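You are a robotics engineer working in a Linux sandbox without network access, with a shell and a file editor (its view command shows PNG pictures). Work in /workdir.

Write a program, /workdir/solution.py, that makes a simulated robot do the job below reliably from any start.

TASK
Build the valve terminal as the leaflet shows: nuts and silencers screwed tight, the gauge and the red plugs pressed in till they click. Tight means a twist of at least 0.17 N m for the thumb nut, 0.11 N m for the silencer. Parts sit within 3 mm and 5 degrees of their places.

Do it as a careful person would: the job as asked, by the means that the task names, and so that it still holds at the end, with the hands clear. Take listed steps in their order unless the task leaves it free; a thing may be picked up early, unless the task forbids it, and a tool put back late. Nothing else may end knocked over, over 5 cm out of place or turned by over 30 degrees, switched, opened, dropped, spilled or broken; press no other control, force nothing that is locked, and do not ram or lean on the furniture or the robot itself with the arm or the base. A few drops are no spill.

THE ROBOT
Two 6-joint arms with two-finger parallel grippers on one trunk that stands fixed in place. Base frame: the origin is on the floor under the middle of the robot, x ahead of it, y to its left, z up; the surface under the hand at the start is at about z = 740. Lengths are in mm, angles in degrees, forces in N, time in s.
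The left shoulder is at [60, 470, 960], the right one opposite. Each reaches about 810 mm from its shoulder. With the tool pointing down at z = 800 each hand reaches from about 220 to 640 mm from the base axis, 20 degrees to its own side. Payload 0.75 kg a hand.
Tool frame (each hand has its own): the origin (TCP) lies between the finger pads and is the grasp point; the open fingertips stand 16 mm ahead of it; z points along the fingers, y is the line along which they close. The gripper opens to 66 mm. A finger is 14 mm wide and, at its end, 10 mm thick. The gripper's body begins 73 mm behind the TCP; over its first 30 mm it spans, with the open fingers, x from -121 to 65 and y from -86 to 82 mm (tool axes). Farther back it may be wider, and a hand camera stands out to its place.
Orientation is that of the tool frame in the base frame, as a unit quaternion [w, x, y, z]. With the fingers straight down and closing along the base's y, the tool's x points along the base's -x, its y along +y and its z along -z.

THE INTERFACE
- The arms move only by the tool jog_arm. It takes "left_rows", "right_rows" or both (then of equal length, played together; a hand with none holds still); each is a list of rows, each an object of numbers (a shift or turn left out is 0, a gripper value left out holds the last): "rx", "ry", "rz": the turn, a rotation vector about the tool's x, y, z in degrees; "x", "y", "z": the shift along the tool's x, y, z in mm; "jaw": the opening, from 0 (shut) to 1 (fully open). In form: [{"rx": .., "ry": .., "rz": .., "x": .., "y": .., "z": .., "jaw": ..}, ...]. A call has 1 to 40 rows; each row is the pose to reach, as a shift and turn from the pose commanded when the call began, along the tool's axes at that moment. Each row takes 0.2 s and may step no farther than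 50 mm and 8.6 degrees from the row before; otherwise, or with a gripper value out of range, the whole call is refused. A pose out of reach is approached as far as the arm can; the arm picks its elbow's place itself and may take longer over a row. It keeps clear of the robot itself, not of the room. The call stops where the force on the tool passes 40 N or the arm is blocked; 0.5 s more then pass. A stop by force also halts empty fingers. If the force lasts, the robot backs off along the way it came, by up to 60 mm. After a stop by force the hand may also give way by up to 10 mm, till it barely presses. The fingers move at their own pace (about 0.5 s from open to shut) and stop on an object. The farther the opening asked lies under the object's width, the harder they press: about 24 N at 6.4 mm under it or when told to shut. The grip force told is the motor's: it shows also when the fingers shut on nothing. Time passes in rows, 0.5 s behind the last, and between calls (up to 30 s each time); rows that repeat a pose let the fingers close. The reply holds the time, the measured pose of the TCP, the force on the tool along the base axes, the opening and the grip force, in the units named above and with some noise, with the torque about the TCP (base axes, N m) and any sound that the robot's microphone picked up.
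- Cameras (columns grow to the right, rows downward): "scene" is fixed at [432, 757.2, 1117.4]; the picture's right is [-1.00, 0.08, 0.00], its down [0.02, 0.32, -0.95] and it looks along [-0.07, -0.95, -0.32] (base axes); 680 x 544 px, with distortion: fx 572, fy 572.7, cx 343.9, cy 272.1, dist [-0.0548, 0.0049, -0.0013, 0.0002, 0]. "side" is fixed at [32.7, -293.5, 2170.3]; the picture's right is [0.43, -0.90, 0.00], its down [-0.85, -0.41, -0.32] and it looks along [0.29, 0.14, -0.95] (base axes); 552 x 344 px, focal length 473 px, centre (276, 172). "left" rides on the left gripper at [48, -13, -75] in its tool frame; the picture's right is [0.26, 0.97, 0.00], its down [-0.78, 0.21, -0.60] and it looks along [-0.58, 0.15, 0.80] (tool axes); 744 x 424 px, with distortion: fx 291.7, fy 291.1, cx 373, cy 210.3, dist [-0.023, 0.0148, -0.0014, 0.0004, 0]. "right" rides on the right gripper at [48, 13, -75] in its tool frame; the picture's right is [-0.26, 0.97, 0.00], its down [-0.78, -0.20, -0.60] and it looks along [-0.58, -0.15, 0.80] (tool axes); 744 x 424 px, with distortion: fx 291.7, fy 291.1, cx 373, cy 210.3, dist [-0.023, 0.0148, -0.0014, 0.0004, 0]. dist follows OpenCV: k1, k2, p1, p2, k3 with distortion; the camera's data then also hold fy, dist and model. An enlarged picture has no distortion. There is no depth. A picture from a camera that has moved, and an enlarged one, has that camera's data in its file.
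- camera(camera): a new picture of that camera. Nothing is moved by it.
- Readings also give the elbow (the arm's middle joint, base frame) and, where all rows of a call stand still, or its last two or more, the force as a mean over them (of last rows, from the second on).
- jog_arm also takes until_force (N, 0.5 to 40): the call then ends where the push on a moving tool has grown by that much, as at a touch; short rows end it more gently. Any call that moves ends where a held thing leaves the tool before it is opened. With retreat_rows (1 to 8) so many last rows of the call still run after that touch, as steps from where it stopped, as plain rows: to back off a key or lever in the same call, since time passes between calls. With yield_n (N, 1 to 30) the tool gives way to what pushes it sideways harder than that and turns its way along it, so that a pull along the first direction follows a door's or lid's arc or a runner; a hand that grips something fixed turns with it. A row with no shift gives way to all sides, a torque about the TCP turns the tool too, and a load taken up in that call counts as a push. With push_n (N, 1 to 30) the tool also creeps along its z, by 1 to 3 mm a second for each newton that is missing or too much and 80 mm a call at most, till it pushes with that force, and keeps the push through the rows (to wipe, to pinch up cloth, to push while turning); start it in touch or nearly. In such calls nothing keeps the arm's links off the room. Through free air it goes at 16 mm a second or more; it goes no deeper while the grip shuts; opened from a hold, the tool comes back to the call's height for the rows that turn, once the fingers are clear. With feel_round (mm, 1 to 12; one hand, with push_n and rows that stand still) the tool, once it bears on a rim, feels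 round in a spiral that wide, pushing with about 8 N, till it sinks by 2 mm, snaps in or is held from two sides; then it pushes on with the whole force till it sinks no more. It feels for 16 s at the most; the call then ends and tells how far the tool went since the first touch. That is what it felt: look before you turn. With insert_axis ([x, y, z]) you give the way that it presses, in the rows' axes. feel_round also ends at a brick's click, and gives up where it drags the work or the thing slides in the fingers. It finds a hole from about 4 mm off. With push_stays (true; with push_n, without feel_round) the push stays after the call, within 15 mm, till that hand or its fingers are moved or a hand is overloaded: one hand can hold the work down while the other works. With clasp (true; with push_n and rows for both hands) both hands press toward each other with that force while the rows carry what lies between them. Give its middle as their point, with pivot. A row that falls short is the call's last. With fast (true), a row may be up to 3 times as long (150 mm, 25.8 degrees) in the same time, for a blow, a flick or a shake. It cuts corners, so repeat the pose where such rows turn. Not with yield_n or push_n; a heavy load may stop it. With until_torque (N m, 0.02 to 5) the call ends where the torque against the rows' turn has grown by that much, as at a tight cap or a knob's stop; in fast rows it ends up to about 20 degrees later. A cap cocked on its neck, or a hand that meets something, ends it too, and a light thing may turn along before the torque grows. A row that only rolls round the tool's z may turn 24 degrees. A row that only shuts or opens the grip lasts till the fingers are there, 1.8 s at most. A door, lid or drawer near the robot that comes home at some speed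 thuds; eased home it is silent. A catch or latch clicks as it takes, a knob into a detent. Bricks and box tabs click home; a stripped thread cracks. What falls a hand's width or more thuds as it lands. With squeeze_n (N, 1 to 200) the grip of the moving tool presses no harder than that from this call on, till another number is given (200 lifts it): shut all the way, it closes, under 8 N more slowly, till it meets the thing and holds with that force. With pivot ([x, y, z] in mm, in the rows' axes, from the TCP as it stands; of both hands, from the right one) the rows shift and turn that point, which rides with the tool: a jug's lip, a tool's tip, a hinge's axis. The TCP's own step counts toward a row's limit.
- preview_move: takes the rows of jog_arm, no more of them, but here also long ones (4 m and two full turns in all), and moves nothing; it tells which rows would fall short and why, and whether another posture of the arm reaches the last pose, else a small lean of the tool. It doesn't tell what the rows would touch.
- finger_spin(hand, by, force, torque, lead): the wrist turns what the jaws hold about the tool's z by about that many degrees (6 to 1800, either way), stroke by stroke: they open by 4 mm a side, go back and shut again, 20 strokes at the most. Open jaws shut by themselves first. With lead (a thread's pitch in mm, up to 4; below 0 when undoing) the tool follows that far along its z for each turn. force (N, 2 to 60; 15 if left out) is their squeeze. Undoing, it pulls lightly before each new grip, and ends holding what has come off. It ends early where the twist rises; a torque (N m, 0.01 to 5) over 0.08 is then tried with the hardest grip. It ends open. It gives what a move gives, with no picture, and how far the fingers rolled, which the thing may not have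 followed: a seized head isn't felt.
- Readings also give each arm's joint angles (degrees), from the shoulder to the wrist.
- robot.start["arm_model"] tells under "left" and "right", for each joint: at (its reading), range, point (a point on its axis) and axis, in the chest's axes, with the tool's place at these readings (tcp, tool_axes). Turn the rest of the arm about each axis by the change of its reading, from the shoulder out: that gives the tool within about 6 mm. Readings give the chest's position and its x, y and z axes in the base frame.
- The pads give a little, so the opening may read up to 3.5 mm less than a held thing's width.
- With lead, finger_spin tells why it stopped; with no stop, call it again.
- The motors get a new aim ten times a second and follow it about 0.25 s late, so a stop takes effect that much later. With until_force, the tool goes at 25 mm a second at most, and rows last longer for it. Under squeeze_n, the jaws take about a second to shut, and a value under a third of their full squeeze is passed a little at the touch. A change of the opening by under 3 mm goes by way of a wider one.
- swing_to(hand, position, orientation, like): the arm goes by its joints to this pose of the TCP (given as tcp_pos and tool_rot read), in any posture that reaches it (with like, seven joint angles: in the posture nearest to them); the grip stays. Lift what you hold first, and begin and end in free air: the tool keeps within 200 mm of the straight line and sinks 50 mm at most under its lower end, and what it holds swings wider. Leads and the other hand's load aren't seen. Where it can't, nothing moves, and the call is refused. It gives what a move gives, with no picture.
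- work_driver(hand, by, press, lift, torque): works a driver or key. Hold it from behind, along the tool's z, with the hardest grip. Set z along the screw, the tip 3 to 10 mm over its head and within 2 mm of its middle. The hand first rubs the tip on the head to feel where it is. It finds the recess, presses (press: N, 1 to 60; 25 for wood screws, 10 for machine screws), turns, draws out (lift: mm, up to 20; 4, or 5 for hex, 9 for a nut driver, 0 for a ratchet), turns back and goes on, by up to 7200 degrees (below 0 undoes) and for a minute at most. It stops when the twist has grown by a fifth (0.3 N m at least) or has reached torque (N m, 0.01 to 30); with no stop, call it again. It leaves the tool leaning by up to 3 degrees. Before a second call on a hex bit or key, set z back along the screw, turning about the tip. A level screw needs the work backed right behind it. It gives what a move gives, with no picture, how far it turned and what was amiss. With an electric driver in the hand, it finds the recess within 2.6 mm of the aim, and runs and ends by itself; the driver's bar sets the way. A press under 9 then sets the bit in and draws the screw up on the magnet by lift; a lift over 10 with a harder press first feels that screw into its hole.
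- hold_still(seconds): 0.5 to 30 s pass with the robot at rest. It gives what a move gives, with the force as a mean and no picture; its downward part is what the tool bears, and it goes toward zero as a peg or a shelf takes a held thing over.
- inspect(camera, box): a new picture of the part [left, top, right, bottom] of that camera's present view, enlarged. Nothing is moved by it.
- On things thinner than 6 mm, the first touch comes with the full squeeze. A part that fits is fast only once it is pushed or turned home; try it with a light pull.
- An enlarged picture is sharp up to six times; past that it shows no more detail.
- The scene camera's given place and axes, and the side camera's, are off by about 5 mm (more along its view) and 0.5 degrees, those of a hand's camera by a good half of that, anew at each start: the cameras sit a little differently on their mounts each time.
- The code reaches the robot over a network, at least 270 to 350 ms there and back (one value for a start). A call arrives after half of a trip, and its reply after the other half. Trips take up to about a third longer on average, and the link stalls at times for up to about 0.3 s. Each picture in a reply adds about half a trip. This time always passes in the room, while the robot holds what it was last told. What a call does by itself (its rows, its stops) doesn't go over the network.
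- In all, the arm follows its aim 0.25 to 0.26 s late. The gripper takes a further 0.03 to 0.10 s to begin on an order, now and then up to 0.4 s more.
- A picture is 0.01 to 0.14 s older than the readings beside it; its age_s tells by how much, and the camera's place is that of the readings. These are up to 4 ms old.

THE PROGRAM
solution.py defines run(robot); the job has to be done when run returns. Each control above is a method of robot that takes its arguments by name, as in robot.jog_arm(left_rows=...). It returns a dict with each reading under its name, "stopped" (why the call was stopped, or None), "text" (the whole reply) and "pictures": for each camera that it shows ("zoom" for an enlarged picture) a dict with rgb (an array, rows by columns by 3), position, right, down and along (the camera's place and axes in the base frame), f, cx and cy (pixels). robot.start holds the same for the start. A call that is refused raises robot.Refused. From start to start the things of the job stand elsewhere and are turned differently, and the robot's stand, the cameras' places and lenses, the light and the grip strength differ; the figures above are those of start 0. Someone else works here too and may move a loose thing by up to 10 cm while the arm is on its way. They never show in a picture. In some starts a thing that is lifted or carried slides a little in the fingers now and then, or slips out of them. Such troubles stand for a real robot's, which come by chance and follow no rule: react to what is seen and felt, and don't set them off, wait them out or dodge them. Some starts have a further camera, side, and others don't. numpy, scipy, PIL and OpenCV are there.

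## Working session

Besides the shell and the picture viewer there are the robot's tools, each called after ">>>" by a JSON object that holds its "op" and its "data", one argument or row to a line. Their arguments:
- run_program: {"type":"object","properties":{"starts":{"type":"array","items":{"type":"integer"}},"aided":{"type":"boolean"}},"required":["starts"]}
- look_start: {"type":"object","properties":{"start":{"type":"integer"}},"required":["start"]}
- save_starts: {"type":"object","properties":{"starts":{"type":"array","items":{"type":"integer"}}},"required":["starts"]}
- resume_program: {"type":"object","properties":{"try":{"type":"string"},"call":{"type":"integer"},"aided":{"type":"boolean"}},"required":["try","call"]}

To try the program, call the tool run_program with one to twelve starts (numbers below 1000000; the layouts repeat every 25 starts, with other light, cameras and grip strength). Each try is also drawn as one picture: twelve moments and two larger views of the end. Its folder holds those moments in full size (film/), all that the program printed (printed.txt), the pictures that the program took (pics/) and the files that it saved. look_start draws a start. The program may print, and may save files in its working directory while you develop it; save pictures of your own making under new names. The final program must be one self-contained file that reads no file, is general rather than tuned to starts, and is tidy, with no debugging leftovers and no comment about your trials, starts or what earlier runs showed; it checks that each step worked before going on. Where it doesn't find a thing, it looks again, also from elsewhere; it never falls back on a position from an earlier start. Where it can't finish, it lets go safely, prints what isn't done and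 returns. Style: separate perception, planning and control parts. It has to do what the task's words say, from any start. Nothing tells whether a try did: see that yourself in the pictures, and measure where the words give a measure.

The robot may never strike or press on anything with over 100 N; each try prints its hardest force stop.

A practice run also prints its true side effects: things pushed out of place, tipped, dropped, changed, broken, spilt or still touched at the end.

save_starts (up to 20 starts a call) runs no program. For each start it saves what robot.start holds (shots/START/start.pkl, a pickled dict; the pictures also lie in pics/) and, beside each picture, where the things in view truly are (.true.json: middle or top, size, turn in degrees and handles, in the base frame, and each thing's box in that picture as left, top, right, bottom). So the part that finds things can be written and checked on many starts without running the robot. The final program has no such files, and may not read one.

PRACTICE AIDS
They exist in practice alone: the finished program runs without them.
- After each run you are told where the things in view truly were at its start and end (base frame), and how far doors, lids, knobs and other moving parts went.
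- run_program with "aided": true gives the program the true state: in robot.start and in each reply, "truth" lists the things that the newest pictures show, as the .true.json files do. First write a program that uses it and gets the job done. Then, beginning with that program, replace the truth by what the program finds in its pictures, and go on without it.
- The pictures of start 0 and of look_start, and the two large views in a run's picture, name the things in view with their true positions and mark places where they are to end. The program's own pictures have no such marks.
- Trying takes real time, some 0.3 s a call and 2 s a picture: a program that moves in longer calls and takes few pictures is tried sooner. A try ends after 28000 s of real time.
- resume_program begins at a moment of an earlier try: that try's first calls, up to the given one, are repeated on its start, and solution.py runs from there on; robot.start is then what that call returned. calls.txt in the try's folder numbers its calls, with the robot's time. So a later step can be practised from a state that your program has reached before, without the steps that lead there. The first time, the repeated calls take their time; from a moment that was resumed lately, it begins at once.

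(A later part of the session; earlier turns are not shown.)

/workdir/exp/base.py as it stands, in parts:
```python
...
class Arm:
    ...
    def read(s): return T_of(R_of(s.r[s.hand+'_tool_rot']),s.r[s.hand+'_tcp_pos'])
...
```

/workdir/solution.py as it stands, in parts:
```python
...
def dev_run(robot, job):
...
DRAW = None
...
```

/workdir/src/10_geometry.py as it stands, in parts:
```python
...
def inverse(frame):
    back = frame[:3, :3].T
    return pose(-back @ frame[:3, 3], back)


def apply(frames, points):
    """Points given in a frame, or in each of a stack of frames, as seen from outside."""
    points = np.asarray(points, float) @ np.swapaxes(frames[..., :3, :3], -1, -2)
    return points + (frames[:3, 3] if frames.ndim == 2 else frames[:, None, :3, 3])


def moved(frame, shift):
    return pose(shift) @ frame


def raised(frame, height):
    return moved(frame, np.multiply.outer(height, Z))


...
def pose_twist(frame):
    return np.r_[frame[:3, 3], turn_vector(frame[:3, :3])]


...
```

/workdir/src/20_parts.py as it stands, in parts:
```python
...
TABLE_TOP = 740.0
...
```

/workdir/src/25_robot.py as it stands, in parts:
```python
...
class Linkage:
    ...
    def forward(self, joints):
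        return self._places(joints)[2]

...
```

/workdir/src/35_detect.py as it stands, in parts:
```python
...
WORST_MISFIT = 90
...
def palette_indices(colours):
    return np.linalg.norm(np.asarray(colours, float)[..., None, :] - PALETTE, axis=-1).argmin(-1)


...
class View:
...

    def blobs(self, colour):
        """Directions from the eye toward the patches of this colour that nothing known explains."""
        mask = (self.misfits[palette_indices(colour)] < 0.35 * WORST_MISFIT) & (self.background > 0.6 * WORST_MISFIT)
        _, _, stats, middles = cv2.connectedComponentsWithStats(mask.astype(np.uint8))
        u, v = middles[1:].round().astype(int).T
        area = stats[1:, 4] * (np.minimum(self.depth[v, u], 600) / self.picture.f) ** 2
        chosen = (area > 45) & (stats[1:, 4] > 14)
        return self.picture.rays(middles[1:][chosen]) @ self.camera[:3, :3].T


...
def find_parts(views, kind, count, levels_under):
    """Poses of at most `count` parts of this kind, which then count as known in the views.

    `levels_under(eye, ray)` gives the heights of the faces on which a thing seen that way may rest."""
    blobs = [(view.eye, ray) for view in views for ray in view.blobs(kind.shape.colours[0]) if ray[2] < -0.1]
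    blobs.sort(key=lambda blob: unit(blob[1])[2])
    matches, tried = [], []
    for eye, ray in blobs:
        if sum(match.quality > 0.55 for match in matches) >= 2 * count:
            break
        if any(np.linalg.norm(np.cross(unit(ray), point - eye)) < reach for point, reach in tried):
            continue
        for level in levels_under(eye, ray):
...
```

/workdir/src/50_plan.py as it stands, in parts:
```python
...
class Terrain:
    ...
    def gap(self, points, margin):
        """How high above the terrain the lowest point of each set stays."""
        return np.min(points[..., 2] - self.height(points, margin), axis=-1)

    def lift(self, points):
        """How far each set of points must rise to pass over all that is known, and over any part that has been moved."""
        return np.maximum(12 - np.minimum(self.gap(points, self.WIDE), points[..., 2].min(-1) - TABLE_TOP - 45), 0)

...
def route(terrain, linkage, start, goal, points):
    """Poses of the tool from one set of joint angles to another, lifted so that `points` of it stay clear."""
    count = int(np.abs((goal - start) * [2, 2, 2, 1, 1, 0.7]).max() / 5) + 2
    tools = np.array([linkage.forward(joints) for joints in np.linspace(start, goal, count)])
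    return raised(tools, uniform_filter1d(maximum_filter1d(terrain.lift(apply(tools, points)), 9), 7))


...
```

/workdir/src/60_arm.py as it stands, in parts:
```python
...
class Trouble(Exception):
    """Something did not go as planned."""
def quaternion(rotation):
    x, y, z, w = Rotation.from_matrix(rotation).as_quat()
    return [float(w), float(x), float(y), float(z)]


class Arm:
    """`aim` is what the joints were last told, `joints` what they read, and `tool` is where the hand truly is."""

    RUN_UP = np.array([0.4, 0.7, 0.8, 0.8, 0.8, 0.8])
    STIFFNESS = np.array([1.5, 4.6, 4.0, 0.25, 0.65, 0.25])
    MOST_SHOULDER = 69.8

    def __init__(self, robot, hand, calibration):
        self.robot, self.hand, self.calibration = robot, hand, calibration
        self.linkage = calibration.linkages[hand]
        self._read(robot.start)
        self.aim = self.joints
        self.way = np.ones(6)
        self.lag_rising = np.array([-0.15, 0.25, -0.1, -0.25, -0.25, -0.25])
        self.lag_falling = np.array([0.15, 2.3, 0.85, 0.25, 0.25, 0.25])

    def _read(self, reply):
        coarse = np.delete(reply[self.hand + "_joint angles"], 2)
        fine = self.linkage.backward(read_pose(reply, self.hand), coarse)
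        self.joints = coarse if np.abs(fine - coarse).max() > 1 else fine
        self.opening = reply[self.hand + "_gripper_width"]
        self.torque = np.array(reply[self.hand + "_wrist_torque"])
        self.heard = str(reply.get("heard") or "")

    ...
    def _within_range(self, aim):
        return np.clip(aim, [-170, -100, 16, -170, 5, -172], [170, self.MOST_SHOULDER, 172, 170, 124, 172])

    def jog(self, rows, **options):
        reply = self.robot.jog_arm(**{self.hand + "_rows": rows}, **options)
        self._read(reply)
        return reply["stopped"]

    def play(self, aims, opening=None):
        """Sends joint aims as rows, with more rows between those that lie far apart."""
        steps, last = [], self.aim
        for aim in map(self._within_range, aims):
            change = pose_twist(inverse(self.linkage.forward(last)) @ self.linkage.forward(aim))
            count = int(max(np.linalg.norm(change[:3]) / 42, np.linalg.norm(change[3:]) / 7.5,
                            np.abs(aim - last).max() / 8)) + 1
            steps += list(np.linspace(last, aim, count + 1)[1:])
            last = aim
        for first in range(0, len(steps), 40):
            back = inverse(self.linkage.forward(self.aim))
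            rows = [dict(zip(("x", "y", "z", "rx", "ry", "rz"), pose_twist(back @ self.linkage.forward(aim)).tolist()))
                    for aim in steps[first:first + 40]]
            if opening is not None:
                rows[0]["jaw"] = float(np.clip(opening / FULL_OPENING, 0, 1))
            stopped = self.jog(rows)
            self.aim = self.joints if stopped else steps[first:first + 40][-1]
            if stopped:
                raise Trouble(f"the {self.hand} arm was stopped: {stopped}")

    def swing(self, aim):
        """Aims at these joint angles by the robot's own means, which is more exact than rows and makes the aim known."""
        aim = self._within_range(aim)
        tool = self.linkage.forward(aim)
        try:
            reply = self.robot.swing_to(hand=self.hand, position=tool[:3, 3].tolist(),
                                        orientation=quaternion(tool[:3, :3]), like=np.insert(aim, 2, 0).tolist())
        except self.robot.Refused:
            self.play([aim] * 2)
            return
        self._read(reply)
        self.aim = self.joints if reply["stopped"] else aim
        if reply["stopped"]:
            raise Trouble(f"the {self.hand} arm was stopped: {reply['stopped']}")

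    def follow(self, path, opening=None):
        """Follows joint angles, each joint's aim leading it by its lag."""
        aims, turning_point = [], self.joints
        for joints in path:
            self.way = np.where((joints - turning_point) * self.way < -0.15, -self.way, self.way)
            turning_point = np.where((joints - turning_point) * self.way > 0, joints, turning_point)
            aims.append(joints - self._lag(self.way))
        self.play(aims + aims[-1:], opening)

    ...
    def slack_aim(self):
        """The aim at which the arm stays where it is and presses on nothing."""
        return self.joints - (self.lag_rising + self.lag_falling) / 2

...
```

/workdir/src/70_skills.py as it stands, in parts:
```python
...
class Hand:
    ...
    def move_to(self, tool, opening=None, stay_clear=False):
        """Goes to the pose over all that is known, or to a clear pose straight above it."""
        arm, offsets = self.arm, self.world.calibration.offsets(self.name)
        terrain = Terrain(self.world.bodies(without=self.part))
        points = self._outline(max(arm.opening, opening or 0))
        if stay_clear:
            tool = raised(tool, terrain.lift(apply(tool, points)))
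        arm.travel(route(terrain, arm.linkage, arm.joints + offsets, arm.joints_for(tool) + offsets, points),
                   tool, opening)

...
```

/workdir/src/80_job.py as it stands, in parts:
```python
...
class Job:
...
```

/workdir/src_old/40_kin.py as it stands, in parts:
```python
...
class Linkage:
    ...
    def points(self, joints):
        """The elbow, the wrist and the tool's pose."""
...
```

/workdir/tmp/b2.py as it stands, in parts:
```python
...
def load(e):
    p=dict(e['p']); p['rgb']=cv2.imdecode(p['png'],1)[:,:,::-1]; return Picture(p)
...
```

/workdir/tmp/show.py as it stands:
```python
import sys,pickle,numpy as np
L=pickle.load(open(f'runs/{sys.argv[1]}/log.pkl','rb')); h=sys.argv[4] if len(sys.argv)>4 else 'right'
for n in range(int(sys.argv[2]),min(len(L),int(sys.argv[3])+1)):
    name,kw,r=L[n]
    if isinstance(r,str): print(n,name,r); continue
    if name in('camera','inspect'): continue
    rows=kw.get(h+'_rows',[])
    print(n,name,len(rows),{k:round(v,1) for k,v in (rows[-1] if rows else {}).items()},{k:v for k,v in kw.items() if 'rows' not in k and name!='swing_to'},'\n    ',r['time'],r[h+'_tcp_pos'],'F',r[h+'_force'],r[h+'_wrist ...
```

View /workdir/tmp/a.png

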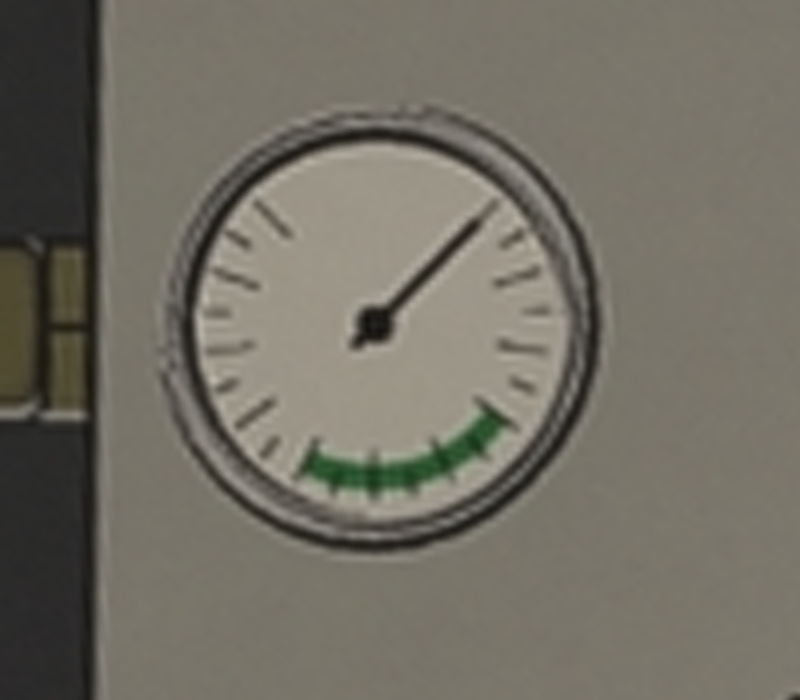

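```bash
cd /workdir && ./py - <<'E'
import pickle,numpy as np
L=pickle.load(open('tmp/lay.pkl','rb'))
P=np.array([t['centre'][:2] for k in range(25) for t in L[k][:13]]); print(P.min(0),P.max(0))
E
python3 - <<'E'
p='/workdir/src/50_plan.py'; s=open(p).read()
s=s.replace('''        """How far each set of points must rise to pass over all that is known, and over any part that has been moved."""
        return np.maximum(12 - np.minimum(self.gap(points, self.WIDE), points[..., 2].min(-1) - TABLE_TOP - 45), 0)''',
'''        """How far each set of points must rise to pass over all that is known, and over any part that has been moved."""
        return 12 - np.minimum(self.gap(points, self.WIDE), points[..., 2].min(-1) - TABLE_TOP - 45)''')
s=s.replace('''    return raised(tools, uniform_filter1d(maximum_filter1d(terrain.lift(apply(tools, points)), 9), 7))''',
'''    floor = uniform_filter1d(maximum_filter1d(tools[:, 2, 3] + terrain.lift(apply(tools, points)), 9), 7)
    return raised(tools, np.maximum(floor - tools[:, 2, 3], 0))''')
open(p,'w').write(s)
p='/workdir/src/70_skills.py'; s=open(p).read()
s=s.replace("tool = raised(tool, terrain.lift(apply(tool, points)))","tool = raised(tool, max(terrain.lift(apply(tool, points)), 0))")
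open(p,'w').write(s)
p='/workdir/src/60_arm.py'; s=open(p).read()
s=s.replace('''            change = pose_twist(inverse(self.linkage.forward(last)) @ self.linkage.forward(aim))
            count = int(max(np.linalg.norm(change[:3]) / 42, np.linalg.norm(change[3:]) / 7.5,
                            np.abs(aim - last).max() / 8)) + 1
            steps += list(np.linspace(last, aim, count + 1)[1:])''','''            tools = [self.linkage.forward(joints) for joints in np.linspace(last, aim, 5)]
            change = 4 * np.max([np.abs(pose_twist(inverse(a) @ b)) for a, b in itertools.pairwise(tools)], axis=0)
            count = int(max(np.linalg.norm(change[:3]) / 44, np.linalg.norm(change[3:]) / 7.7,
                            np.abs(aim - last).max() / 8)) + 1
            steps += list(np.linspace(last, aim, count + 1)[1:])''')
s=s.replace('''            stopped = self.jog(rows)
            self.aim = self.joints if stopped else steps[first:first + 40][-1]
            if stopped:
                raise Trouble(f"the {self.hand} arm was stopped: {stopped}")
''','''            self._settle(self.jog(rows), steps[first:first + 40][-1])
''')
s=s.replace('''        self._read(reply)
        self.aim = self.joints if reply["stopped"] else aim
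        if reply["stopped"]:
            raise Trouble(f"the {self.hand} arm was stopped: {reply['stopped']}")
''','''        self._read(reply)
        self._settle(reply["stopped"], aim)
''')
s=s.replace('''        stopped = self.jog(rows)
        self.aim = self.joints if stopped else self.aim + np.r_[0, 0, 0, 0, 0, by * self.linkage.sense[5]]
        if stopped:
            raise Trouble(f"the {self.hand} wrist was stopped: {stopped}")
''','''        self._settle(self.jog(rows), self.aim + np.r_[0, 0, 0, 0, 0, by * self.linkage.sense[5]])
''')
s=s.replace('''    def play(self, aims''','''    def _settle(self, stopped, aim):
        """Takes note of the aim with which a move ended; one that was stopped or fell short is a trouble."""
        self.aim = aim
        if stopped or np.abs(self.joints - aim).max() > 8:
            self.aim = self.joints
            self._swing_to(self.slack_aim())
            raise Trouble(f"the {self.hand} arm did not get where it should ({stopped or 'it fell short'})")

    def _swing_to(self, aim):
        """Returns why the move was stopped or refused, if it was."""
        tool = self.linkage.forward(aim)
        try:
            reply = self.robot.swing_to(hand=self.hand, position=tool[:3, 3].tolist(),
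                                        orientation=quaternion(tool[:3, :3]), like=np.insert(aim, 2, 0).tolist())
        except self.robot.Refused:
            return self.REFUSED
        self._read(reply)
        self.aim = self.joints if reply["stopped"] else aim
        return reply["stopped"]

    def play(self, aims''')
a=s.index('        aim = self._within_range(aim)\n        tool = self.linkage.forward(aim)'); b=s.index('    def follow(')
s=s[:a]+'''        aim = self._within_range(aim)
        stopped = self._swing_to(aim)
        if stopped == self.REFUSED:
            self.play([aim] * 2)
        else:
            self._settle(stopped, aim)

'''+s[b:]
s=s.replace("    MOST_SHOULDER = 69.8\n","    MOST_SHOULDER = 69.8\n    REFUSED = \"refused\"\n")
open(p,'w').write(s)
p='/workdir/src/35_detect.py'; s=open(p).read()
s=s.replace('''    def blobs(self, colour):
        """Directions from the eye toward the patches of this colour that nothing known explains."""
        mask = (self.misfits[palette_indices(colour)] < 0.35 * WORST_MISFIT) & (self.background > 0.6 * WORST_MISFIT)''','''    def blobs(self, shape):
        """Directions from the eye toward the patches in this shape's colour that nothing known explains."""
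        mask = self.misfits[palette_indices(shape.colours[0])] < 0.35 * WORST_MISFIT
        mask &= self.background > 0.6 * WORST_MISFIT''')
s=s.replace("chosen = (area > 45) & (stats[1:, 4] > 14)","chosen = (area > 45) & (area < 2500 + 8 * shape.radius ** 2) & (stats[1:, 4] > 14)")
s=s.replace("view.blobs(kind.shape.colours[0])","view.blobs(kind.shape)")
open(p,'w').write(s)
E
cat > exp/cfg.py <<'E'
DEV_STOP = False
Job.ATTEMPTS = 3
E
./mk exp/cfg.py; sed -n '/def _settle/,/def follow/p' src/60_arm.py | head -70 | tail -28
```

```text
[ 267. -581.] [737. 288.]
    def play(self, aims, opening=None):
        """Sends joint aims as rows, with more rows between those that lie far apart."""
        steps, last = [], self.aim
        for aim in map(self._within_range, aims):
            tools = [self.linkage.forward(joints) for joints in np.linspace(last, aim, 5)]
            change = 4 * np.max([np.abs(pose_twist(inverse(a) @ b)) for a, b in itertools.pairwise(tools)], axis=0)
            count = int(max(np.linalg.norm(change[:3]) / 44, np.linalg.norm(change[3:]) / 7.7,
                            np.abs(aim - last).max() / 8)) + 1
            steps += list(np.linspace(last, aim, count + 1)[1:])
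            last = aim
        for first in range(0, len(steps), 40):
            back = inverse(self.linkage.forward(self.aim))
            rows = [dict(zip(("x", "y", "z", "rx", "ry", "rz"), pose_twist(back @ self.linkage.forward(aim)).tolist()))
                    for aim in steps[first:first + 40]]
            if opening is not None:
                rows[0]["jaw"] = float(np.clip(opening / FULL_OPENING, 0, 1))
            self._settle(self.jog(rows), steps[first:first + 40][-1])

    def swing(self, aim):
        """Aims at these joint angles by the robot's own means, which is more exact than rows and makes the aim known."""
        aim = self._within_range(aim)
        stopped = self._swing_to(aim)
        if stopped == self.REFUSED:
            self.play([aim] * 2)
        else:
            self._settle(stopped, aim)

    def follow(self, path, opening=None):
```

>>> {"op": "run_program", "data": {
  "starts": [3,5,7]
}}

```text
start 3: the program ran to its end; ended at 1130 s after 607 calls; force stops 2, the hardest at 40 N; side effects: vt nut2 is still touched; picture: runs/022_start3/film.png
truly, at the start (base frame, mm): solenoid valve middle [446.0, 131.0, 763.0], turned -74.0 degrees; solenoid valve middle [506.0, -75.0, 763.0], turned 158.0 degrees; blanking block middle [645.0, 274.0, 757.0], turned 42.0 degrees; solenoid valve middle [491.0, 207.0, 763.0], turned -134.0 degrees; solenoid valve middle [372.0, 249.0, 763.0], turned -47.0 degrees; clamp bar middle [584.0, 68.0, 745.0], turned 116.0 degrees; thumb nut middle [568.0, -248.0, 749.0], turned -24.0 degrees; silencer middle [332.0, -307.0, 762.0], turned 151.0 degrees; blanking plug middle [374.0, -412.0, 754.0], turned -164.0 degrees; thumb nut middle [515.0, -208.0, 749.0], turned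 102.0 degrees; silencer middle [731.0, -384.0, 762.0], turned 124.0 degrees; blanking plug middle [323.0, -80.0, 754.0], turned -92.0 degrees; pressure gauge middle [569.0, -97.0, 757.0], turned 69.0 degrees
truly, at the end (base frame, mm): solenoid valve middle [424.0, 18.0, 799.0], turned -89.0 degrees; solenoid valve middle [424.0, -10.0, 799.0], turned -90.0 degrees; blanking block middle [424.0, -38.0, 793.0], turned -91.0 degrees; solenoid valve middle [424.0, -66.0, 799.0], turned -90.0 degrees; solenoid valve middle [424.0, -94.0, 799.0], turned -89.0 degrees; clamp bar middle [414.0, -38.0, 811.0], turned 90.0 degrees; thumb nut middle [414.0, 52.0, 831.0], turned -149.0 degrees; silencer middle [332.0, -307.0, 762.0], turned 151.0 degrees; blanking plug middle [374.0, -412.0, 754.0], turned -164.0 degrees; thumb nut middle [328.0, 417.0, 1023.0], turned 73.0 degrees; silencer middle [731.0, -384.0, 762.0], turned 124.0 degrees; blanking plug middle [323.0, -80.0, 754.0], turned -92.0 degrees; pressure gauge middle [569.0, -97.0, 757.0], turned 69.0 degrees; light sensor middle [604.0, 502.0, 770.0], turned -90.0 degrees; reflector middle [659.0, 502.0, 773.0], turned -90.0 degrees
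Trouble: the left arm did not get where it should (stopped in row 8 (left hand): the held thing left the tool; the commanded pose is now the measured one).
Trouble: the thumb nut does not sit right.
Trouble: the right arm did not get where it should (stopped in row 5 (right hand): the force on the tool passed its limit at 40 N (the readings are from after the stop); the commanded pose is now the measured one).
Trouble: the left arm did not get where it should (stopped (left hand): the force on the tool passed its limit at 40 N (the readings are from after the stop); the commanded pose is now the measured one).
Stopped: the thumb nut could not be put on the left stud.
Not done: the thumb nut on the left stud.

start 5: the program ran to its end; ended at 1663 s after 960 calls; force stops 3, the hardest at 40 N; side effects: vt nut1 is still touched; picture: runs/022_start5/film.png
truly, at the start (base frame, mm): solenoid valve middle [331.0, 195.0, 763.0], turned -38.0 degrees; solenoid valve middle [342.0, 111.0, 763.0], turned 154.0 degrees; blanking block middle [536.0, 244.0, 757.0], turned -44.0 degrees; solenoid valve middle [634.0, 159.0, 763.0], turned -96.0 degrees; solenoid valve middle [469.0, 123.0, 763.0], turned 155.0 degrees; clamp bar middle [523.0, -90.0, 745.0], turned 122.0 degrees; thumb nut middle [281.0, -397.0, 749.0], turned -73.0 degrees; silencer middle [428.0, -363.0, 762.0], turned 105.0 degrees; blanking plug middle [363.0, -521.0, 754.0], turned -117.0 degrees; thumb nut middle [516.0, -232.0, 749.0], turned 77.0 degrees; silencer middle [267.0, -281.0, 762.0], turned -65.0 degrees; blanking plug middle [385.0, -339.0, 754.0], turned -97.0 degrees; pressure gauge middle [285.0, -486.0, 757.0], turned 177.0 degrees; leaflet middle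 [756.0, -168.0, 873.0], turned -77.0 degrees
truly, at the end (base frame, mm): solenoid valve middle [374.0, -32.0, 799.0], turned -90.0 degrees; solenoid valve middle [374.0, -60.0, 799.0], turned -90.0 degrees; blanking block middle [374.0, -88.0, 793.0], turned -90.0 degrees; solenoid valve middle [373.0, -116.0, 799.0], turned -90.0 degrees; solenoid valve middle [374.0, -144.0, 799.0], turned -91.0 degrees; clamp bar middle [364.0, -87.0, 813.0], turned 90.0 degrees; thumb nut middle [322.0, -482.0, 1025.0], turned -74.0 degrees; silencer middle [428.0, -363.0, 762.0], turned 105.0 degrees; blanking plug middle [363.0, -521.0, 754.0], turned -117.0 degrees; thumb nut middle [364.0, 2.0, 825.0], turned -122.0 degrees; silencer middle [267.0, -281.0, 762.0], turned -65.0 degrees; blanking plug middle [385.0, -339.0, 754.0], turned -97.0 degrees; pressure gauge middle [285.0, -486.0, 757.0], turned 177.0 degrees; light sensor middle [554.0, 452.0, 770.0], turned -90.0 degrees; reflector middle [609.0, 452.0, 773.0], turned -90.0 degrees; side guide middle [637.0, 526.0, 749.0], turned 0.0 degrees
Trouble: the blanking block does not go in.
Trouble: the blanking block does not go in.
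Trouble: the right arm did not get where it should (stopped in row 15 (right hand): the force on the tool passed its limit at 40 N (the readings are from after the stop); the commanded pose is now the measured one).
Trouble: the right arm did not get where it should (stopped in row 5 (right hand): the held thing left the tool; the commanded pose is now the measured one).
solution.py:826: RuntimeWarning: invalid value encountered in scalar divide
  best = Match(moved(frame, shifts[index]), gain[index] * step ** 2, gain[index] / max(shown[index], whole))
Trouble: the right arm did not get where it should (stopped (right hand): the force on the tool passed its limit at 40 N (the readings are from after the stop); the commanded pose is now the measured one).
Stopped: the thumb nut could not be put on the left stud.
Not done: the thumb nut on the left stud.

start 7: the program ran to its end; ended at 1345 s after 710 calls; force stops 1, the hardest at 40 N; side effects: vt nut2 is still touched; picture: runs/022_start7/film.png
truly, at the start (base frame, mm): solenoid valve middle [676.0, 257.0, 763.0], turned -120.0 degrees; solenoid valve middle [348.0, 157.0, 763.0], turned 170.0 degrees; blanking block middle [458.0, 190.0, 757.0], turned 45.0 degrees; solenoid valve middle [448.0, 264.0, 763.0], turned -25.0 degrees; solenoid valve middle [397.0, 180.0, 763.0], turned 179.0 degrees; clamp bar middle [584.0, 91.0, 745.0], turned -47.0 degrees; thumb nut middle [317.0, 37.0, 749.0], turned -149.0 degrees; silencer middle [507.0, -80.0, 762.0], turned 109.0 degrees; blanking plug middle [387.0, -522.0, 754.0], turned 85.0 degrees; thumb nut middle [573.0, -110.0, 749.0], turned -166.0 degrees; silencer middle [400.0, -296.0, 762.0], turned -171.0 degrees; blanking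 plug middle [316.0, -268.0, 754.0], turned -150.0 degrees; pressure gauge middle [562.0, -205.0, 757.0], turned 75.0 degrees
truly, at the end (base frame, mm): solenoid valve middle [424.0, -66.0, 799.0], turned -90.0 degrees; solenoid valve middle [424.0, -10.0, 799.0], turned -89.0 degrees; blanking block middle [424.0, -38.0, 793.0], turned -91.0 degrees; solenoid valve middle [424.0, 18.0, 799.0], turned -90.0 degrees; solenoid valve middle [424.0, -94.0, 799.0], turned -89.0 degrees; clamp bar middle [414.0, -38.0, 811.0], turned -90.0 degrees; thumb nut middle [414.0, 52.0, 826.0], turned -98.0 degrees; silencer middle [507.0, -80.0, 762.0], turned 109.0 degrees; blanking plug middle [387.0, -522.0, 754.0], turned 85.0 degrees; thumb nut middle [330.0, 423.0, 1026.0], turned 133.0 degrees; silencer middle [400.0, -296.0, 762.0], turned -171.0 degrees; blanking plug middle [316.0, -268.0, 754.0], turned -150.0 degrees; pressure gauge middle [562.0, -205.0, 757.0], turned 75.0 degrees; light sensor middle [604.0, 502.0, 770.0], turned -90.0 degrees; reflector middle [659.0, 502.0, 773.0], turned -90.0 degrees
Trouble: the thumb nut does not sit right.
Trouble: the thumb nut does not go in.
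Trouble: the left arm did not get where it should (stopped in row 20 (left hand): the force on the tool passed its limit at 40 N (the readings are from after the stop); the commanded pose is now the measured one).
Stopped: the thumb nut could not be put on the left stud.
Not done: the thumb nut on the left stud.
```

```bash
cd /workdir && ls -l --time-style=full-iso solution.py runs/02[012]_*/notes.txt runs/02[012]_*/film.png | awk '{print $7,$9}'; for r in runs/022_*; do ls $r/pics | grep -c png; du -sh $r; done; df -h /workdir | tail -1; ./nt 022_start3 300 700 "steer|match|arrive|fit|held|seen|gripped" | head -70
```

```text
00:00:00.000000000 runs/020_start0/film.png
14:03:56.754444643 runs/020_start0/notes.txt
00:00:00.000000000 runs/021_start0/film.png
14:18:25.737786360 runs/021_start0/notes.txt
00:00:00.000000000 runs/022_start3/film.png
14:54:06.384411834 runs/022_start3/notes.txt
00:00:00.000000000 runs/022_start5/film.png
15:13:32.607482795 runs/022_start5/notes.txt
00:00:00.000000000 runs/022_start7/film.png
15:02:35.113043039 runs/022_start7/notes.txt
14:21:07.558366774 solution.py
180
129M	runs/022_start3
269
206M	runs/022_start5
189
139M	runs/022_start7
/dev/vda        252G  2.9G   79G   4% /
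[327 590] offset [-0.5 -1.36 -1.45 -1.04 0.51 -0.5]
[333 598] check blanking block [0.54 -0.12 -0.57 0.5 -0.37 -0.76]
[333 598] DONE blanking block
[337 610] pick left 5.49 [-0. 7.45 19.1 110.4 110.4 -29.58] 16 32.0 [581.41 79.55 759.46] [0.23 -0.45 -0.87]
[363 645] offset [-0.83 -0.67 1.29 1.47 -0.39 0.54]
[368 652] check clamp bar [0.39 -0.05 -0.49 0.33 -0.95 0.14]
[368 652] DONE clamp bar
[374 672] pick right 5.76 [-5.55 0. 21.61 0. 150. 0.] 24.4 40.4 [563.68 -245.51 761.97] [0.5 0. -0.87]
[398 708] set down -2.03
[407 729] pick left 1.23 [-0. 0. 23.1 90. 155.88 -0.] 24.4 40.4 [338.99 150.76 761.44] [0.01 0.01 -1.]
[433 773] offset [2.18 -0.86 5.7 -1.06 -1.42 0.01]
[446 799] offset [2.45 -0.61 6.02 -0.6 -1.26 -0.26]
[459 816] offset [2.07 -0.21 8.95 -3.33 -2.38 0.35]
[472 847] offset [1.88 0.05 7.42 -0.83 -0.14 -0.46]
[485 876] offset [1.6 0.49 6.86 0.36 0.97 0.46]
[485 876] window -255.0 80.0
[487 881] stroke 80.0 0.15 inf 2.66 [-2.74 -4.61] 25.5 
[493 894] stroke 300.0 0.59 -0.01 -1.82 [-8.2 -0.1] 26.0 
[499 899] check thumb nut [-0.11 0.32 5.38 0.92 0.05 -0.24]
[499 899] TROUBLE the thumb nut does not sit right
[520 955] leaflet [822.97 -96.39 739.42] -1.17 0.76
[524 972] pick right 5.78 [-0. -5.55 21.61 -110.4 110.4 29.58] 24.4 40.4 [516.68 -210.4 761.05] [0. 0.5 -0.87]
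[549 1009] set down -2.08
[555 1020] TEXT jog_arm stops so far: 1, the hardest at 40 N | stopped in row 5 (right hand): the force on the tool passed its limit at 40 N (the readings are from after the stop); the commanded pose is now the measured one
[556 1021] TEXT swing_to stops so far: 1, the hardest at 40 N
[556 1021] TROUBLE the right arm did not get where it should (stopped in row 5 (right hand): the force on the tool passed its limit at 40 N (the readings are from after the stop); the commanded pose is now the measured one)
[557 1027] TEXT jog_arm stops so far: 1, the hardest at 40 N
[558 1032] TEXT jog_arm stops so far: 1, the hardest at 40 N
[560 1035] TEXT jog_arm stops so far: 1, the hardest at 40 N
[562 1038] TEXT jog_arm stops so far: 1, the hardest at 40 N
[564 1044] TEXT jog_arm stops so far: 1, the hardest at 40 N
[565 1051] TEXT jog_arm stops so far: 1, the hardest at 40 N
[567 1055] TEXT jog_arm stops so far: 1, the hardest at 40 N
[569 1060] TEXT jog_arm stops so far: 1, the hardest at 40 N
[571 1064] TEXT jog_arm stops so far: 1, the hardest at 40 N
[573 1068] TEXT jog_arm stops so far: 1, the hardest at 40 N
[575 1073] TEXT jog_arm stops so far: 1, the hardest at 40 N
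[576 1073] leaflet [822.17 -95.59 739.42] 1.03 0.74
[577 1086] TEXT jog_arm stops so far: 1, the hardest at 40 N
[579 1086] pick left 1.13 [-0. 0. 18.6 0. 180. 0.] 24.4 40.4 [334.39 146.38 758.04] [0. 0. -1.]
[580 1089] TEXT jog_arm stops so far: 1, the hardest at 40 N
[581 1090] TEXT jog_arm stops so far: 1, the hardest at 40 N
[582 1092] TEXT jog_arm stops so far: 1, the hardest at 40 N
[583 1093] TEXT swing_to stops so far: 1, the hardest at 40 N
[584 1094] TEXT swing_to stops so far: 1, the hardest at 40 N
[585 1095] TEXT swing_to stops so far: 1, the hardest at 40 N
[586 1096] TEXT swing_to stops so far: 1, the hardest at 40 N
[587 1097] TEXT swing_to stops so far: 1, the hardest at 40 N
[588 1098] TEXT swing_to stops so far: 1, the hardest at 40 N
[589 1099] TEXT swing_to stops so far: 1, the hardest at 40 N
[590 1101] TEXT jog_arm stops so far: 1, the hardest at 40 N
[591 1103] TEXT jog_arm stops so far: 1, the hardest at 40 N
[592 1105] TEXT jog_arm stops so far: 1, the hardest at 40 N
[595 1111] TEXT jog_arm stops so far: 1, the hardest at 40 N
[598 1114] TEXT swing_to stops so far: 1, the hardest at 40 N
[599 1115] TEXT swing_to stops so far: 1, the hardest at 40 N
[600 1116] TEXT swing_to stops so far: 1, the hardest at 40 N
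[601 1117] TEXT swing_to stops so far: 1, the hardest at 40 N
[602 1118] TEXT swing_to stops so far: 1, the hardest at 40 N
[605 1123] TEXT swing_to stops so far: 2, the hardest at 40 N | stopped (left hand): the force on the tool passed its limit at 40 N (the readings are from after the stop); the commanded pose is now the measured one
[606 1124] TEXT swing_to stops so far: 2, the hardest at 40 N
[606 1124] TROUBLE the left arm did not get where it should (stopped (left hand): the force on the tool passed its limit at 40 N (the readings are from after the stop); the commanded pose is now the measured one)
[607 1130] TEXT jog_arm stops so far: 2, the hardest at 40 N
```

```bash
cd /workdir
sed -i 's/steer|match|arrive|fit|held}/steer|match|arrive|fit|held|so far: [0-9]*, the hardest at [0-9]* N$}/' nt
cat > tmp/replay.py <<'E'
import sys,os
run=sys.argv[1]
exec(open(f'/workdir/runs/{run}/solution.py').read())
REPLAY=(sys.argv[1],int(sys.argv[3])); DRAW=(int(sys.argv[2]),int(sys.argv[3]))
dev_run(None,job)
E
rm -f tmp/v/*; (OMP_NUM_THREADS=1 ./py tmp/replay.py 022_start3 300 610 > tmp/r3.txt 2>&1 &) ; ./nt 022_start3 368 500 "match|zzz" | cut -c1-150
```

```text
[368 652] fit manifold 0.79 486 [-0.12 0. -0. -0.02 -0.03 0.02]
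[368 652] fit clamp bar 0.98 317 [0.39 -0.05 -0.49 0.33 -0.95 0.14]
[368 652] check clamp bar [0.39 -0.05 -0.49 0.33 -0.95 0.14]
[368 652] DONE clamp bar
[374 672] fit thumb nut 0.93 424 [-1.11 -0.4 2.77 -0.02 0.06 0.11]
[374 672] seen thumb nut [-1.11 -0.4 2.77 -0.02 0.06 0.11] 0.0
[374 672] pick right 5.76 [-5.55 0. 21.61 0. 150. 0.] 24.4 40.4 [563.68 -245.51 761.97] [0.5 0. -0.87]
[379 680] arrive [-0.04 0.98 0.66 0.03 -0.1 0.4] [-0.04 0.09 -0.06 -0.1 0.2 0.39] [-0.16 0.33 -0.24 -0.07 0.34 0.34]
[380 681] steer [1.69 -1.32 0.74 -0.19 -0.37 -0.31]
[381 682] steer [1.6 0.09 1.06 0.21 -0.15 -0.29]
[382 683] steer [-1.17 0.26 -0.85 -0.1 0.9 0.26]
[383 684] steer [-0.79 0.4 -0.08 -0.06 0.91 0.16]
[384 686] gripped 23.9 24.4 [-0.72 -0.4 0.32 0.03 -0.91 0.17]
[388 690] fit thumb nut 0.83 363 [3.65 -0.78 1.79 -0.01 -1.04 0.03]
[388 690] held [3.66 0.78 -0.22 0.01 1.04 0.03]
[392 698] fit thumb nut 0.8 370 [0.45 -0.28 -0.27 -0.38 -0.27 0.42]
[392 698] held [0.15 0.2 -0.44 -0.13 0.27 0.55]
[396 706] arrive [1.23 0.93 1.59 0.06 -0.11 -0.14] [0.02 -0.16 0.6 0.16 -0.36 -0.17] [-0.13 0.18 0.36 0.09 -0.01 0.17]
[397 707] steer [1.88 1.95 2.98 0.42 -0.16 -0.27]
[398 708] steer [0.14 -2.33 -2.12 -0.81 0.38 -0.17]
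[398 708] set down -2.03
[407 729] fit thumb nut 0.77 425 [-4.99 1.29 1.76 -0.08 -0.05 -0.51]
[407 729] seen thumb nut [-4.99 1.29 1.76 -0.08 -0.05 -0.51] -0.09
[407 729] pick left 1.23 [-0. 0. 23.1 90. 155.88 -0.] 24.4 40.4 [338.99 150.76 761.44] [0.01 0.01 -1.]
[411 736] arrive [-1.1 2.07 -2.76 0.42 0.65 0.75] [0.17 -0.4 0.05 -0.3 -0.4 -0.37] [0.19 0.09 0.01 -0.22 -0.16 -0.22]
[412 737] steer [0.85 -0.8 0.2 -0.37 -0.27 0.03]
[413 738] steer [0.24 -0.3 0.24 -0.06 -0.12 -0.23]
[414 739] steer [0.64 -1.12 0.78 -0.29 -0.23 -0.25]
[415 740] steer [-0.99 1.08 -0.53 0.36 0.27 -0.6]
[416 741] steer [-0.22 0.58 0.67 0.47 0.28 -0.5]
[417 742] gripped 23.9 24.4 [-0.21 -0.58 0.66 0.47 -0.27 -0.5]
[421 746] fit thumb nut 0.86 364 [-0.16 2.16 1.32 -1.4 -0.97 0.1]
[421 746] held [-2.57 -0.89 1.39 0.14 1.7 0.1]
[424 753] fit manifold 0.84 777 [-0.42 -0.48 0.32 -0.38 0.13 0.06]
[424 753] fit thumb nut 0.81 362 [-0.05 0.31 0.58 -0.33 -0.41 0.3]
[424 753] held [-0.48 -0.06 0.59 0.18 0.49 0.3]
[426 757] arrive [0.76 -0.77 1.51 -0.28 -0.22 -0.28] [0.01 0.18 -0.03 -0.01 0.22 0.29] [0.2 0.26 -0.02 -0.22 0.06 0.06]
[428 757] fit manifold 0.83 754 [-0.19 -0.19 0.2 -0.33 0.11 0.06]
[428 757] fit thumb nut 0.83 361 [-0.15 0.31 0.24 0.53 -0. 0.24]
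[428 757] held [-0.18 0.06 0.2 0.25 -0.45 0.26]
[429 760] steer [0.2 -0.3 -6.31 0.02 0.27 -0.64]
[430 772] TEXT jog_arm the left tool went since the first touch: [-0.3, -2.6, -8.1] | stopped in row 3 (left hand): it sank and bears again, or is hel
[433 773] fit manifold 0.83 757 [-0.07 -0.56 0.38 -0.3 0.15 0.02]
[433 773] fit thumb nut 0.83 366 [-0.03 -0.09 0.2 -1.11 -0.68 0.39]
[433 773] held [-0.39 0.06 0.27 0.04 1.31 0.38]
[433 773] offset [2.18 -0.86 5.7 -1.06 -1.42 0.01]
[437 778] fit manifold 0.82 762 [-0.18 -0.12 0.01 -0.32 0.16 0.05]
[437 778] fit thumb nut 0.85 372 [0.01 0.09 -0.27 -0.39 -0.47 0.51]
[437 778] held [-0.26 -0.01 -0.25 0.2 0.58 0.52]
[439 782] arrive [-0.62 0.33 0.03 -0.11 -0.13 0.12] [-0.04 0.3 -0.56 0.04 0.41 -0.2] [0.16 0.56 -0.58 -0.18 0.47 -0.14]
[441 782] fit manifold 0.82 740 [-0.26 -0.41 0.23 -0.3 0.17 0.02]
[441 782] fit thumb nut 0.85 371 [0.02 0.05 -0.15 0.25 -0.02 0.34]
[441 782] held [0.05 -0.02 -0.17 0.12 -0.2 0.35]
[442 785] steer [-0.51 -0.33 -4.96 0.11 0.32 -0.27]
[443 798] TEXT jog_arm the left tool went since the first touch: [-0.8, -2.3, -8.2] | stopped in row 3 (left hand): it sank and bears again, or is hel
[446 799] fit manifold 0.85 767 [0.02 -0.17 0.28 -0.31 0.16 0.]
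[446 799] fit thumb nut 0.86 379 [0.03 -0.11 0.12 -0.86 -0.56 0.15]
[446 799] held [-0.25 0.05 0.18 0.08 1.02 0.13]
[446 799] offset [2.45 -0.61 6.02 -0.6 -1.26 -0.26]
[450 803] fit manifold 0.82 744 [-0.13 -0.08 -0.11 -0.26 0.16 0.02]
[450 803] fit thumb nut 0.78 362 [-1.23 1.08 -1.88 -3.33 -2.44 0.63]
[450 803] held [-2.97 0.7 -1.65 0.55 4.1 0.6]
[452 807] arrive [-0.92 2.59 -7.4 0.66 0.91 0.34] [0.22 -0.87 0.23 -0.37 -0.43 0.05] [0.15 -0.31 -0.35 -0.16 0.04 -0.09]
[454 807] fit manifold 0.87 764 [-0.39 -0.1 -0.63 -0.27 0.41 0.03]
[454 807] fit thumb nut 0.79 360 [0.36 -0.58 -1.64 -4.21 -2.8 0.27]
[454 807] held [-1.17 0.1 -1.15 0.51 5.03 0.19]
[455 811] steer [-0.13 3.21 -9.08 1.05 0.38 0.21]
[456 816] TEXT jog_arm the left tool went since the first touch: [0.1, 1.9, -8.1] | stopped in row 3 (left hand): it sank and bears again, or is held 
[459 816] fit manifold 0.88 695 [-0.09 -0.13 0.19 -0.44 0.17 0.08]
[459 816] fit thumb nut 0.9 395 [0.85 -1.16 -0.93 -3.17 -2.26 0.5]
[459 816] held [-0.05 -0.09 -0.4 0.45 3.87 0.47]
[459 816] offset [2.07 -0.21 8.95 -3.33 -2.38 0.35]
[463 822] fit manifold 0.91 611 [0.12 -0.09 0.49 -0.42 0.05 0.19]
[463 822] fit thumb nut 0.88 392 [-0. -0.05 -0.77 -1.42 -1.2 0.71]
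[463 822] held [-0.52 0.06 -0.67 0.22 1.84 0.72]
[465 826] arrive [-2.35 -0.82 -3.23 0.21 0.22 -0.35] [-0.23 -0.23 -0.19 -0.06 0.16 0.09] [-0.08 -0.37 -0.54 -0.22 0.21 -0.]
[467 826] fit manifold 0.94 603 [-0.02 -0.01 0.38 -0.42 0.09 0.2]
[467 826] fit thumb nut 0.88 394 [0.1 0.08 -0.31 0.3 -0.3 0.59]
[467 826] held [0.13 -0.08 -0.3 0.18 -0.1 0.7]
[468 830] steer [-2.66 0.2 -8.51 0.35 0.86 -0.46]
[469 846] TEXT jog_arm the left tool went since the first touch: [-0.6, -1.2, -10.1] | stopped in row 3 (left hand): it sank and bears again, or is he
[472 847] fit manifold 0.86 557 [0.06 0.01 0.64 -0.44 0.03 0.17]
[472 847] fit thumb nut 0.92 398 [0.43 -0.66 0.55 -1.07 0.01 -0.43]
[472 847] held [0.14 -0.17 0.8 -0.28 0.93 -0.62]
[472 847] offset [1.88 0.05 7.42 -0.83 -0.14 -0.46]
[476 852] fit manifold 0.88 550 [0.12 -0.18 0.6 -0.42 0.02 0.17]
[476 852] fit thumb nut 0.94 400 [-0.16 0.27 -0.49 0.07 -0.2 0.17]
[476 852] held [-0.14 0.05 -0.57 0.14 0.03 0.23]
[478 856] arrive [-0.62 -0.32 -3.65 0.16 0.19 -0.15] [-0.04 -0.39 0.03 -0.06 0.16 0.07] [-0.13 -0.76 -0.51 -0.28 0.37 0.07]
[480 856] fit manifold 0.86 570 [0.13 -0.01 0.48 -0.38 0.03 0.19]
[480 856] fit thumb nut 0.96 400 [0.06 -0.09 -0.1 -0.32 -0.02 -0.29]
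[480 856] held [0.01 -0.02 -0.05 -0.01 0.28 -0.33]
[481 860] steer [-1.56 0.6 -6.97 0.25 0.47 0.33]
[482 875] TEXT jog_arm the left tool went since the first touch: [-1.4, -2.4, -8.8] | stopped in row 3 (left hand): it sank and bears again, or is hel
[485 876] fit manifold 0.86 560 [-0.04 -0.13 0.6 -0.4 0.01 0.16]
[485 876] fit thumb nut 0.92 406 [0.28 0.16 0.91 0.63 -0.15 0.66]
[485 876] held [-0.12 -0.22 0.85 0.15 -0.46 0.79]
[485 876] offset [1.6 0.49 6.86 0.36 0.97 0.46]
[485 876] window -255.0 80.0
[487 881] stroke 80.0 0.15 inf 2.66 [-2.74 -4.61] 25.5 
[493 894] stroke 300.0 0.59 -0.01 -1.82 [-8.2 -0.1] 26.0 
[499 899] fit manifold 0.94 942 [0.13 0.28 0.29 -0.18 0.08 0.11]
[499 899] fit thumb nut 0.93 358 [-0.11 0.32 5.38 0.92 0.05 -0.24]
[499 899] check thumb nut [-0.11 0.32 5.38 0.92 0.05 -0.24]
[499 899] TROUBLE the thumb nut does not sit right
```

```bash
cd /workdir && ./py tmp/show.py 022_start3 548 556 right | cut -c1-200; ./nt 022_start3 577 607 "match|so far: [0-9]*, the hardest at [0-9]* N$" | cut -c1-150; ./py tmp/show.py 022_start3 600 606 left | cut -c1-200
```

```text
548 swing_to 0 {} {} 
     1007.6 [328.4, 143.0, 756.5] F [-3.9, -10.7, 6.8] [-0.18, 0.2, -0.06] w 23.4 [68.1, 63.1, 0.0, 48.9, -9.0, 39.5, 11.5] []
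549 swing_to 0 {} {} 
     1008.6 [328.5, 144.2, 756.5] F [-7.0, -18.3, 9.8] [-0.25, 0.18, -0.07] w 23.4 [68.1, 63.2, 0.0, 48.9, -9.1, 39.1, 11.6] []
550 swing_to 0 {} {} 
     1009.7 [328.7, 144.5, 756.3] F [-0.3, -1.6, -0.3] [0.28, -0.04, 0.04] w 23.4 [68.1, 63.2, 0.0, 48.9, -9.1, 38.8, 11.8] []
551 jog_arm 2 {'x': 0.0, 'y': 0.0, 'z': 0.0, 'rx': 0.0, 'ry': 0.0, 'rz': 0.0} {} 
     1011.1 [328.3, 143.9, 755.9] F [-2.8, -8.2, 0.3] [0.29, -0.08, 0.06] w 40.4 [68.1, 63.2, 0.0, 48.9, -9.1, 39.1, 11.8] []
552 jog_arm 8 {'x': -37.7, 'y': -0.2, 'z': -59.0, 'rx': -0.2, 'ry': -1.1, 'rz': 0.3} {} 
     1013.6 [325.4, 143.5, 803.7] F [0.8, 3.5, -6.6] [0.28, -0.11, 0.03] w 40.4 [68.3, 58.4, 0.0, 48.7, -8.1, 44.7, 10.9] []
553 jog_arm 4 {'x': 5.2, 'y': -7.0, 'z': 4.2, 'rx': 0.9, 'ry': 0.4, 'rz': -0.5} {} 
     1015.3 [329.3, 141.2, 802.6] F [4.7, 15.6, -7.8] [0.25, -0.12, 0.07] w 40.4 [68.1, 58.3, 0.0, 49.2, -9.0, 44.3, 10.7] []
554 jog_arm 8 {'x': -25.3, 'y': -2.5, 'z': -43.3, 'rx': -0.2, 'ry': 0.3, 'rz': 0.4} {} 
     1017.8 [328.1, 140.3, 848.2] F [3.8, 13.9, -6.1] [-0.14, 0.06, -0.02] w 40.4 [68.1, 55.2, 0.0, 45.9, -7.7, 51.7, 9.5] []
555 jog_arm 31 {'x': 400.8, 'y': -310.3, 'z': -408.5, 'rx': 17.9, 'ry': 30.9, 'rz': 57.9} {} 
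     1019.7 [380.4, 84.8, 853.9] F [-11.3, -22.4, 0.8] [0.04, 0.11, -0.07] w 42.2 [61.8, 49.3, 0.0, 55.5, -7.6, 50.5, 8.9] ['stops so far']
556 swing_to 0 {} {} 
     1020.8 [382.0, 85.5, 855.2] F [4.9, 10.8, 1.0] [0.07, -0.21, 0.06] w 38.6 [61.8, 49.4, 0.0, 55.2, -7.9, 50.5, 9.0] ['stops so far']
[579 1086] fit thumb nut 0.91 419 [0.69 0.42 0.53 0.01 -0.1 1.33]
[579 1086] seen thumb nut [0.69 0.42 0.53 0.01 -0.1 1.33] -0.05
[579 1086] pick left 1.13 [-0. 0. 18.6 0. 180. 0.] 24.4 40.4 [334.39 146.38 758.04] [0. 0. -1.]
[584 1094] arrive [2.63 -3.26 7.72 -0.68 -0.79 0.07] [-0.09 0.93 0.24 0.21 -0.13 -0.3] [0.07 0.16 -0.27 0.03 0.23 -0.23]
[585 1095] steer [1.83 -2.34 1.75 -0.17 -0.38 -0.34]
[586 1096] steer [0.1 -0.55 0.43 0.38 0. -0.24]
[587 1097] steer [-0.56 0.5 -0.94 0.6 0.25 -0.25]
[588 1098] steer [-0.9 0.67 -0.52 0.82 0.38 -0.26]
[589 1099] steer [-0.51 0.26 0.57 0.81 0.38 -0.27]
[590 1101] gripped 23.4 24.4 [-0.51 -0.26 0.57 0.81 -0.38 -0.27]
[594 1105] fit thumb nut 0.96 326 [1.84 0.85 0.1 0.14 -1.82 0.42]
[594 1105] held [1.27 -0.8 0.06 0.14 1.82 0.42]
[597 1111] fit manifold 0.88 601 [-0.37 -0.43 -0.07 -0.07 0.1 0.07]
[597 1111] fit thumb nut 0.85 331 [0.13 0.1 0.13 0.07 -0.75 0.37]
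[597 1111] held [-0.1 -0.07 0.12 0.06 0.76 0.37]
[599 1115] arrive [-14.33 -10.84 -6.48 -0.79 1.48 -0.54] [-1.22 -0.45 -0.37 -1.69 0.45 -0.31] [-1.15 -0.51 -0.64 -1.66 0.68 -0.54]
[600 1116] steer [-13.9 -10.91 -1.59 1.53 -0.89 -2.87]
[601 1117] steer [-13.36 -11.29 -1.13 3.74 -3.5 -5.35]
[602 1118] steer [-12.84 -11. -0.36 6.55 -6.81 -7.9]
[604 1118] fit manifold 0.68 418 [-0.43 -0.59 0.09 0.03 0.15 -0.08]
[604 1118] fit manifold 0.67 424 [-0.05 -0.07 -0.17 -0.02 0.14 -0.04]
[604 1118] fit thumb nut 0.8 330 [-0.5 0. -0. -0.11 1.49 0.36]
[604 1118] held [-0.03 -0.03 0.01 -0.14 -1.49 0.36]
[605 1123] TEXT swing_to stops so far: 2, the hardest at 40 N | stopped (left hand): the force on the tool passed its limit at 40 N (the readings are 
[606 1124] TROUBLE the left arm did not get where it should (stopped (left hand): the force on the tool passed its limit at 40 N (the readings are fro
600 swing_to 0 {} {} 
     1116.2 [427.2, 60.5, 856.7] F [22.1, -4.4, 18.8] [0.54, 0.13, -0.1] w 23.4 [49.1, 46.1, 0.0, 57.2, -2.7, 76.6, -52.1] ['stops so far']
601 swing_to 0 {} {} 
     1117.3 [427.3, 61.9, 855.5] F [16.6, 12.7, 13.8] [0.25, -0.54, -0.08] w 23.4 [47.7, 46.1, 0.0, 57.4, 0.8, 76.6, -51.9] ['stops so far']
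602 swing_to 0 {} {} 
     1118.5 [427.5, 62.9, 853.9] F [20.4, 16.8, 14.4] [0.25, -0.56, -0.12] w 23.6 [46.1, 46.2, 0.0, 57.6, 5.3, 76.5, -52.1] ['stops so far']
605 swing_to 0 {} {} 
     1122.9 [427.9, 64.8, 854.7] F [-17.3, 16.0, -1.5] [-0.18, -0.23, 0.05] w 23.0 [44.9, 45.7, 0.0, 58.7, 8.2, 75.8, -52.1] ['stops so far']
606 swing_to 0 {} {} 
     1123.9 [428.1, 64.1, 854.7] F [7.2, -5.5, 3.7] [0.29, 0.1, -0.1] w 23.0 [44.9, 45.7, 0.0, 58.7, 8.2, 75.7, -52.1] ['stops so far']
```

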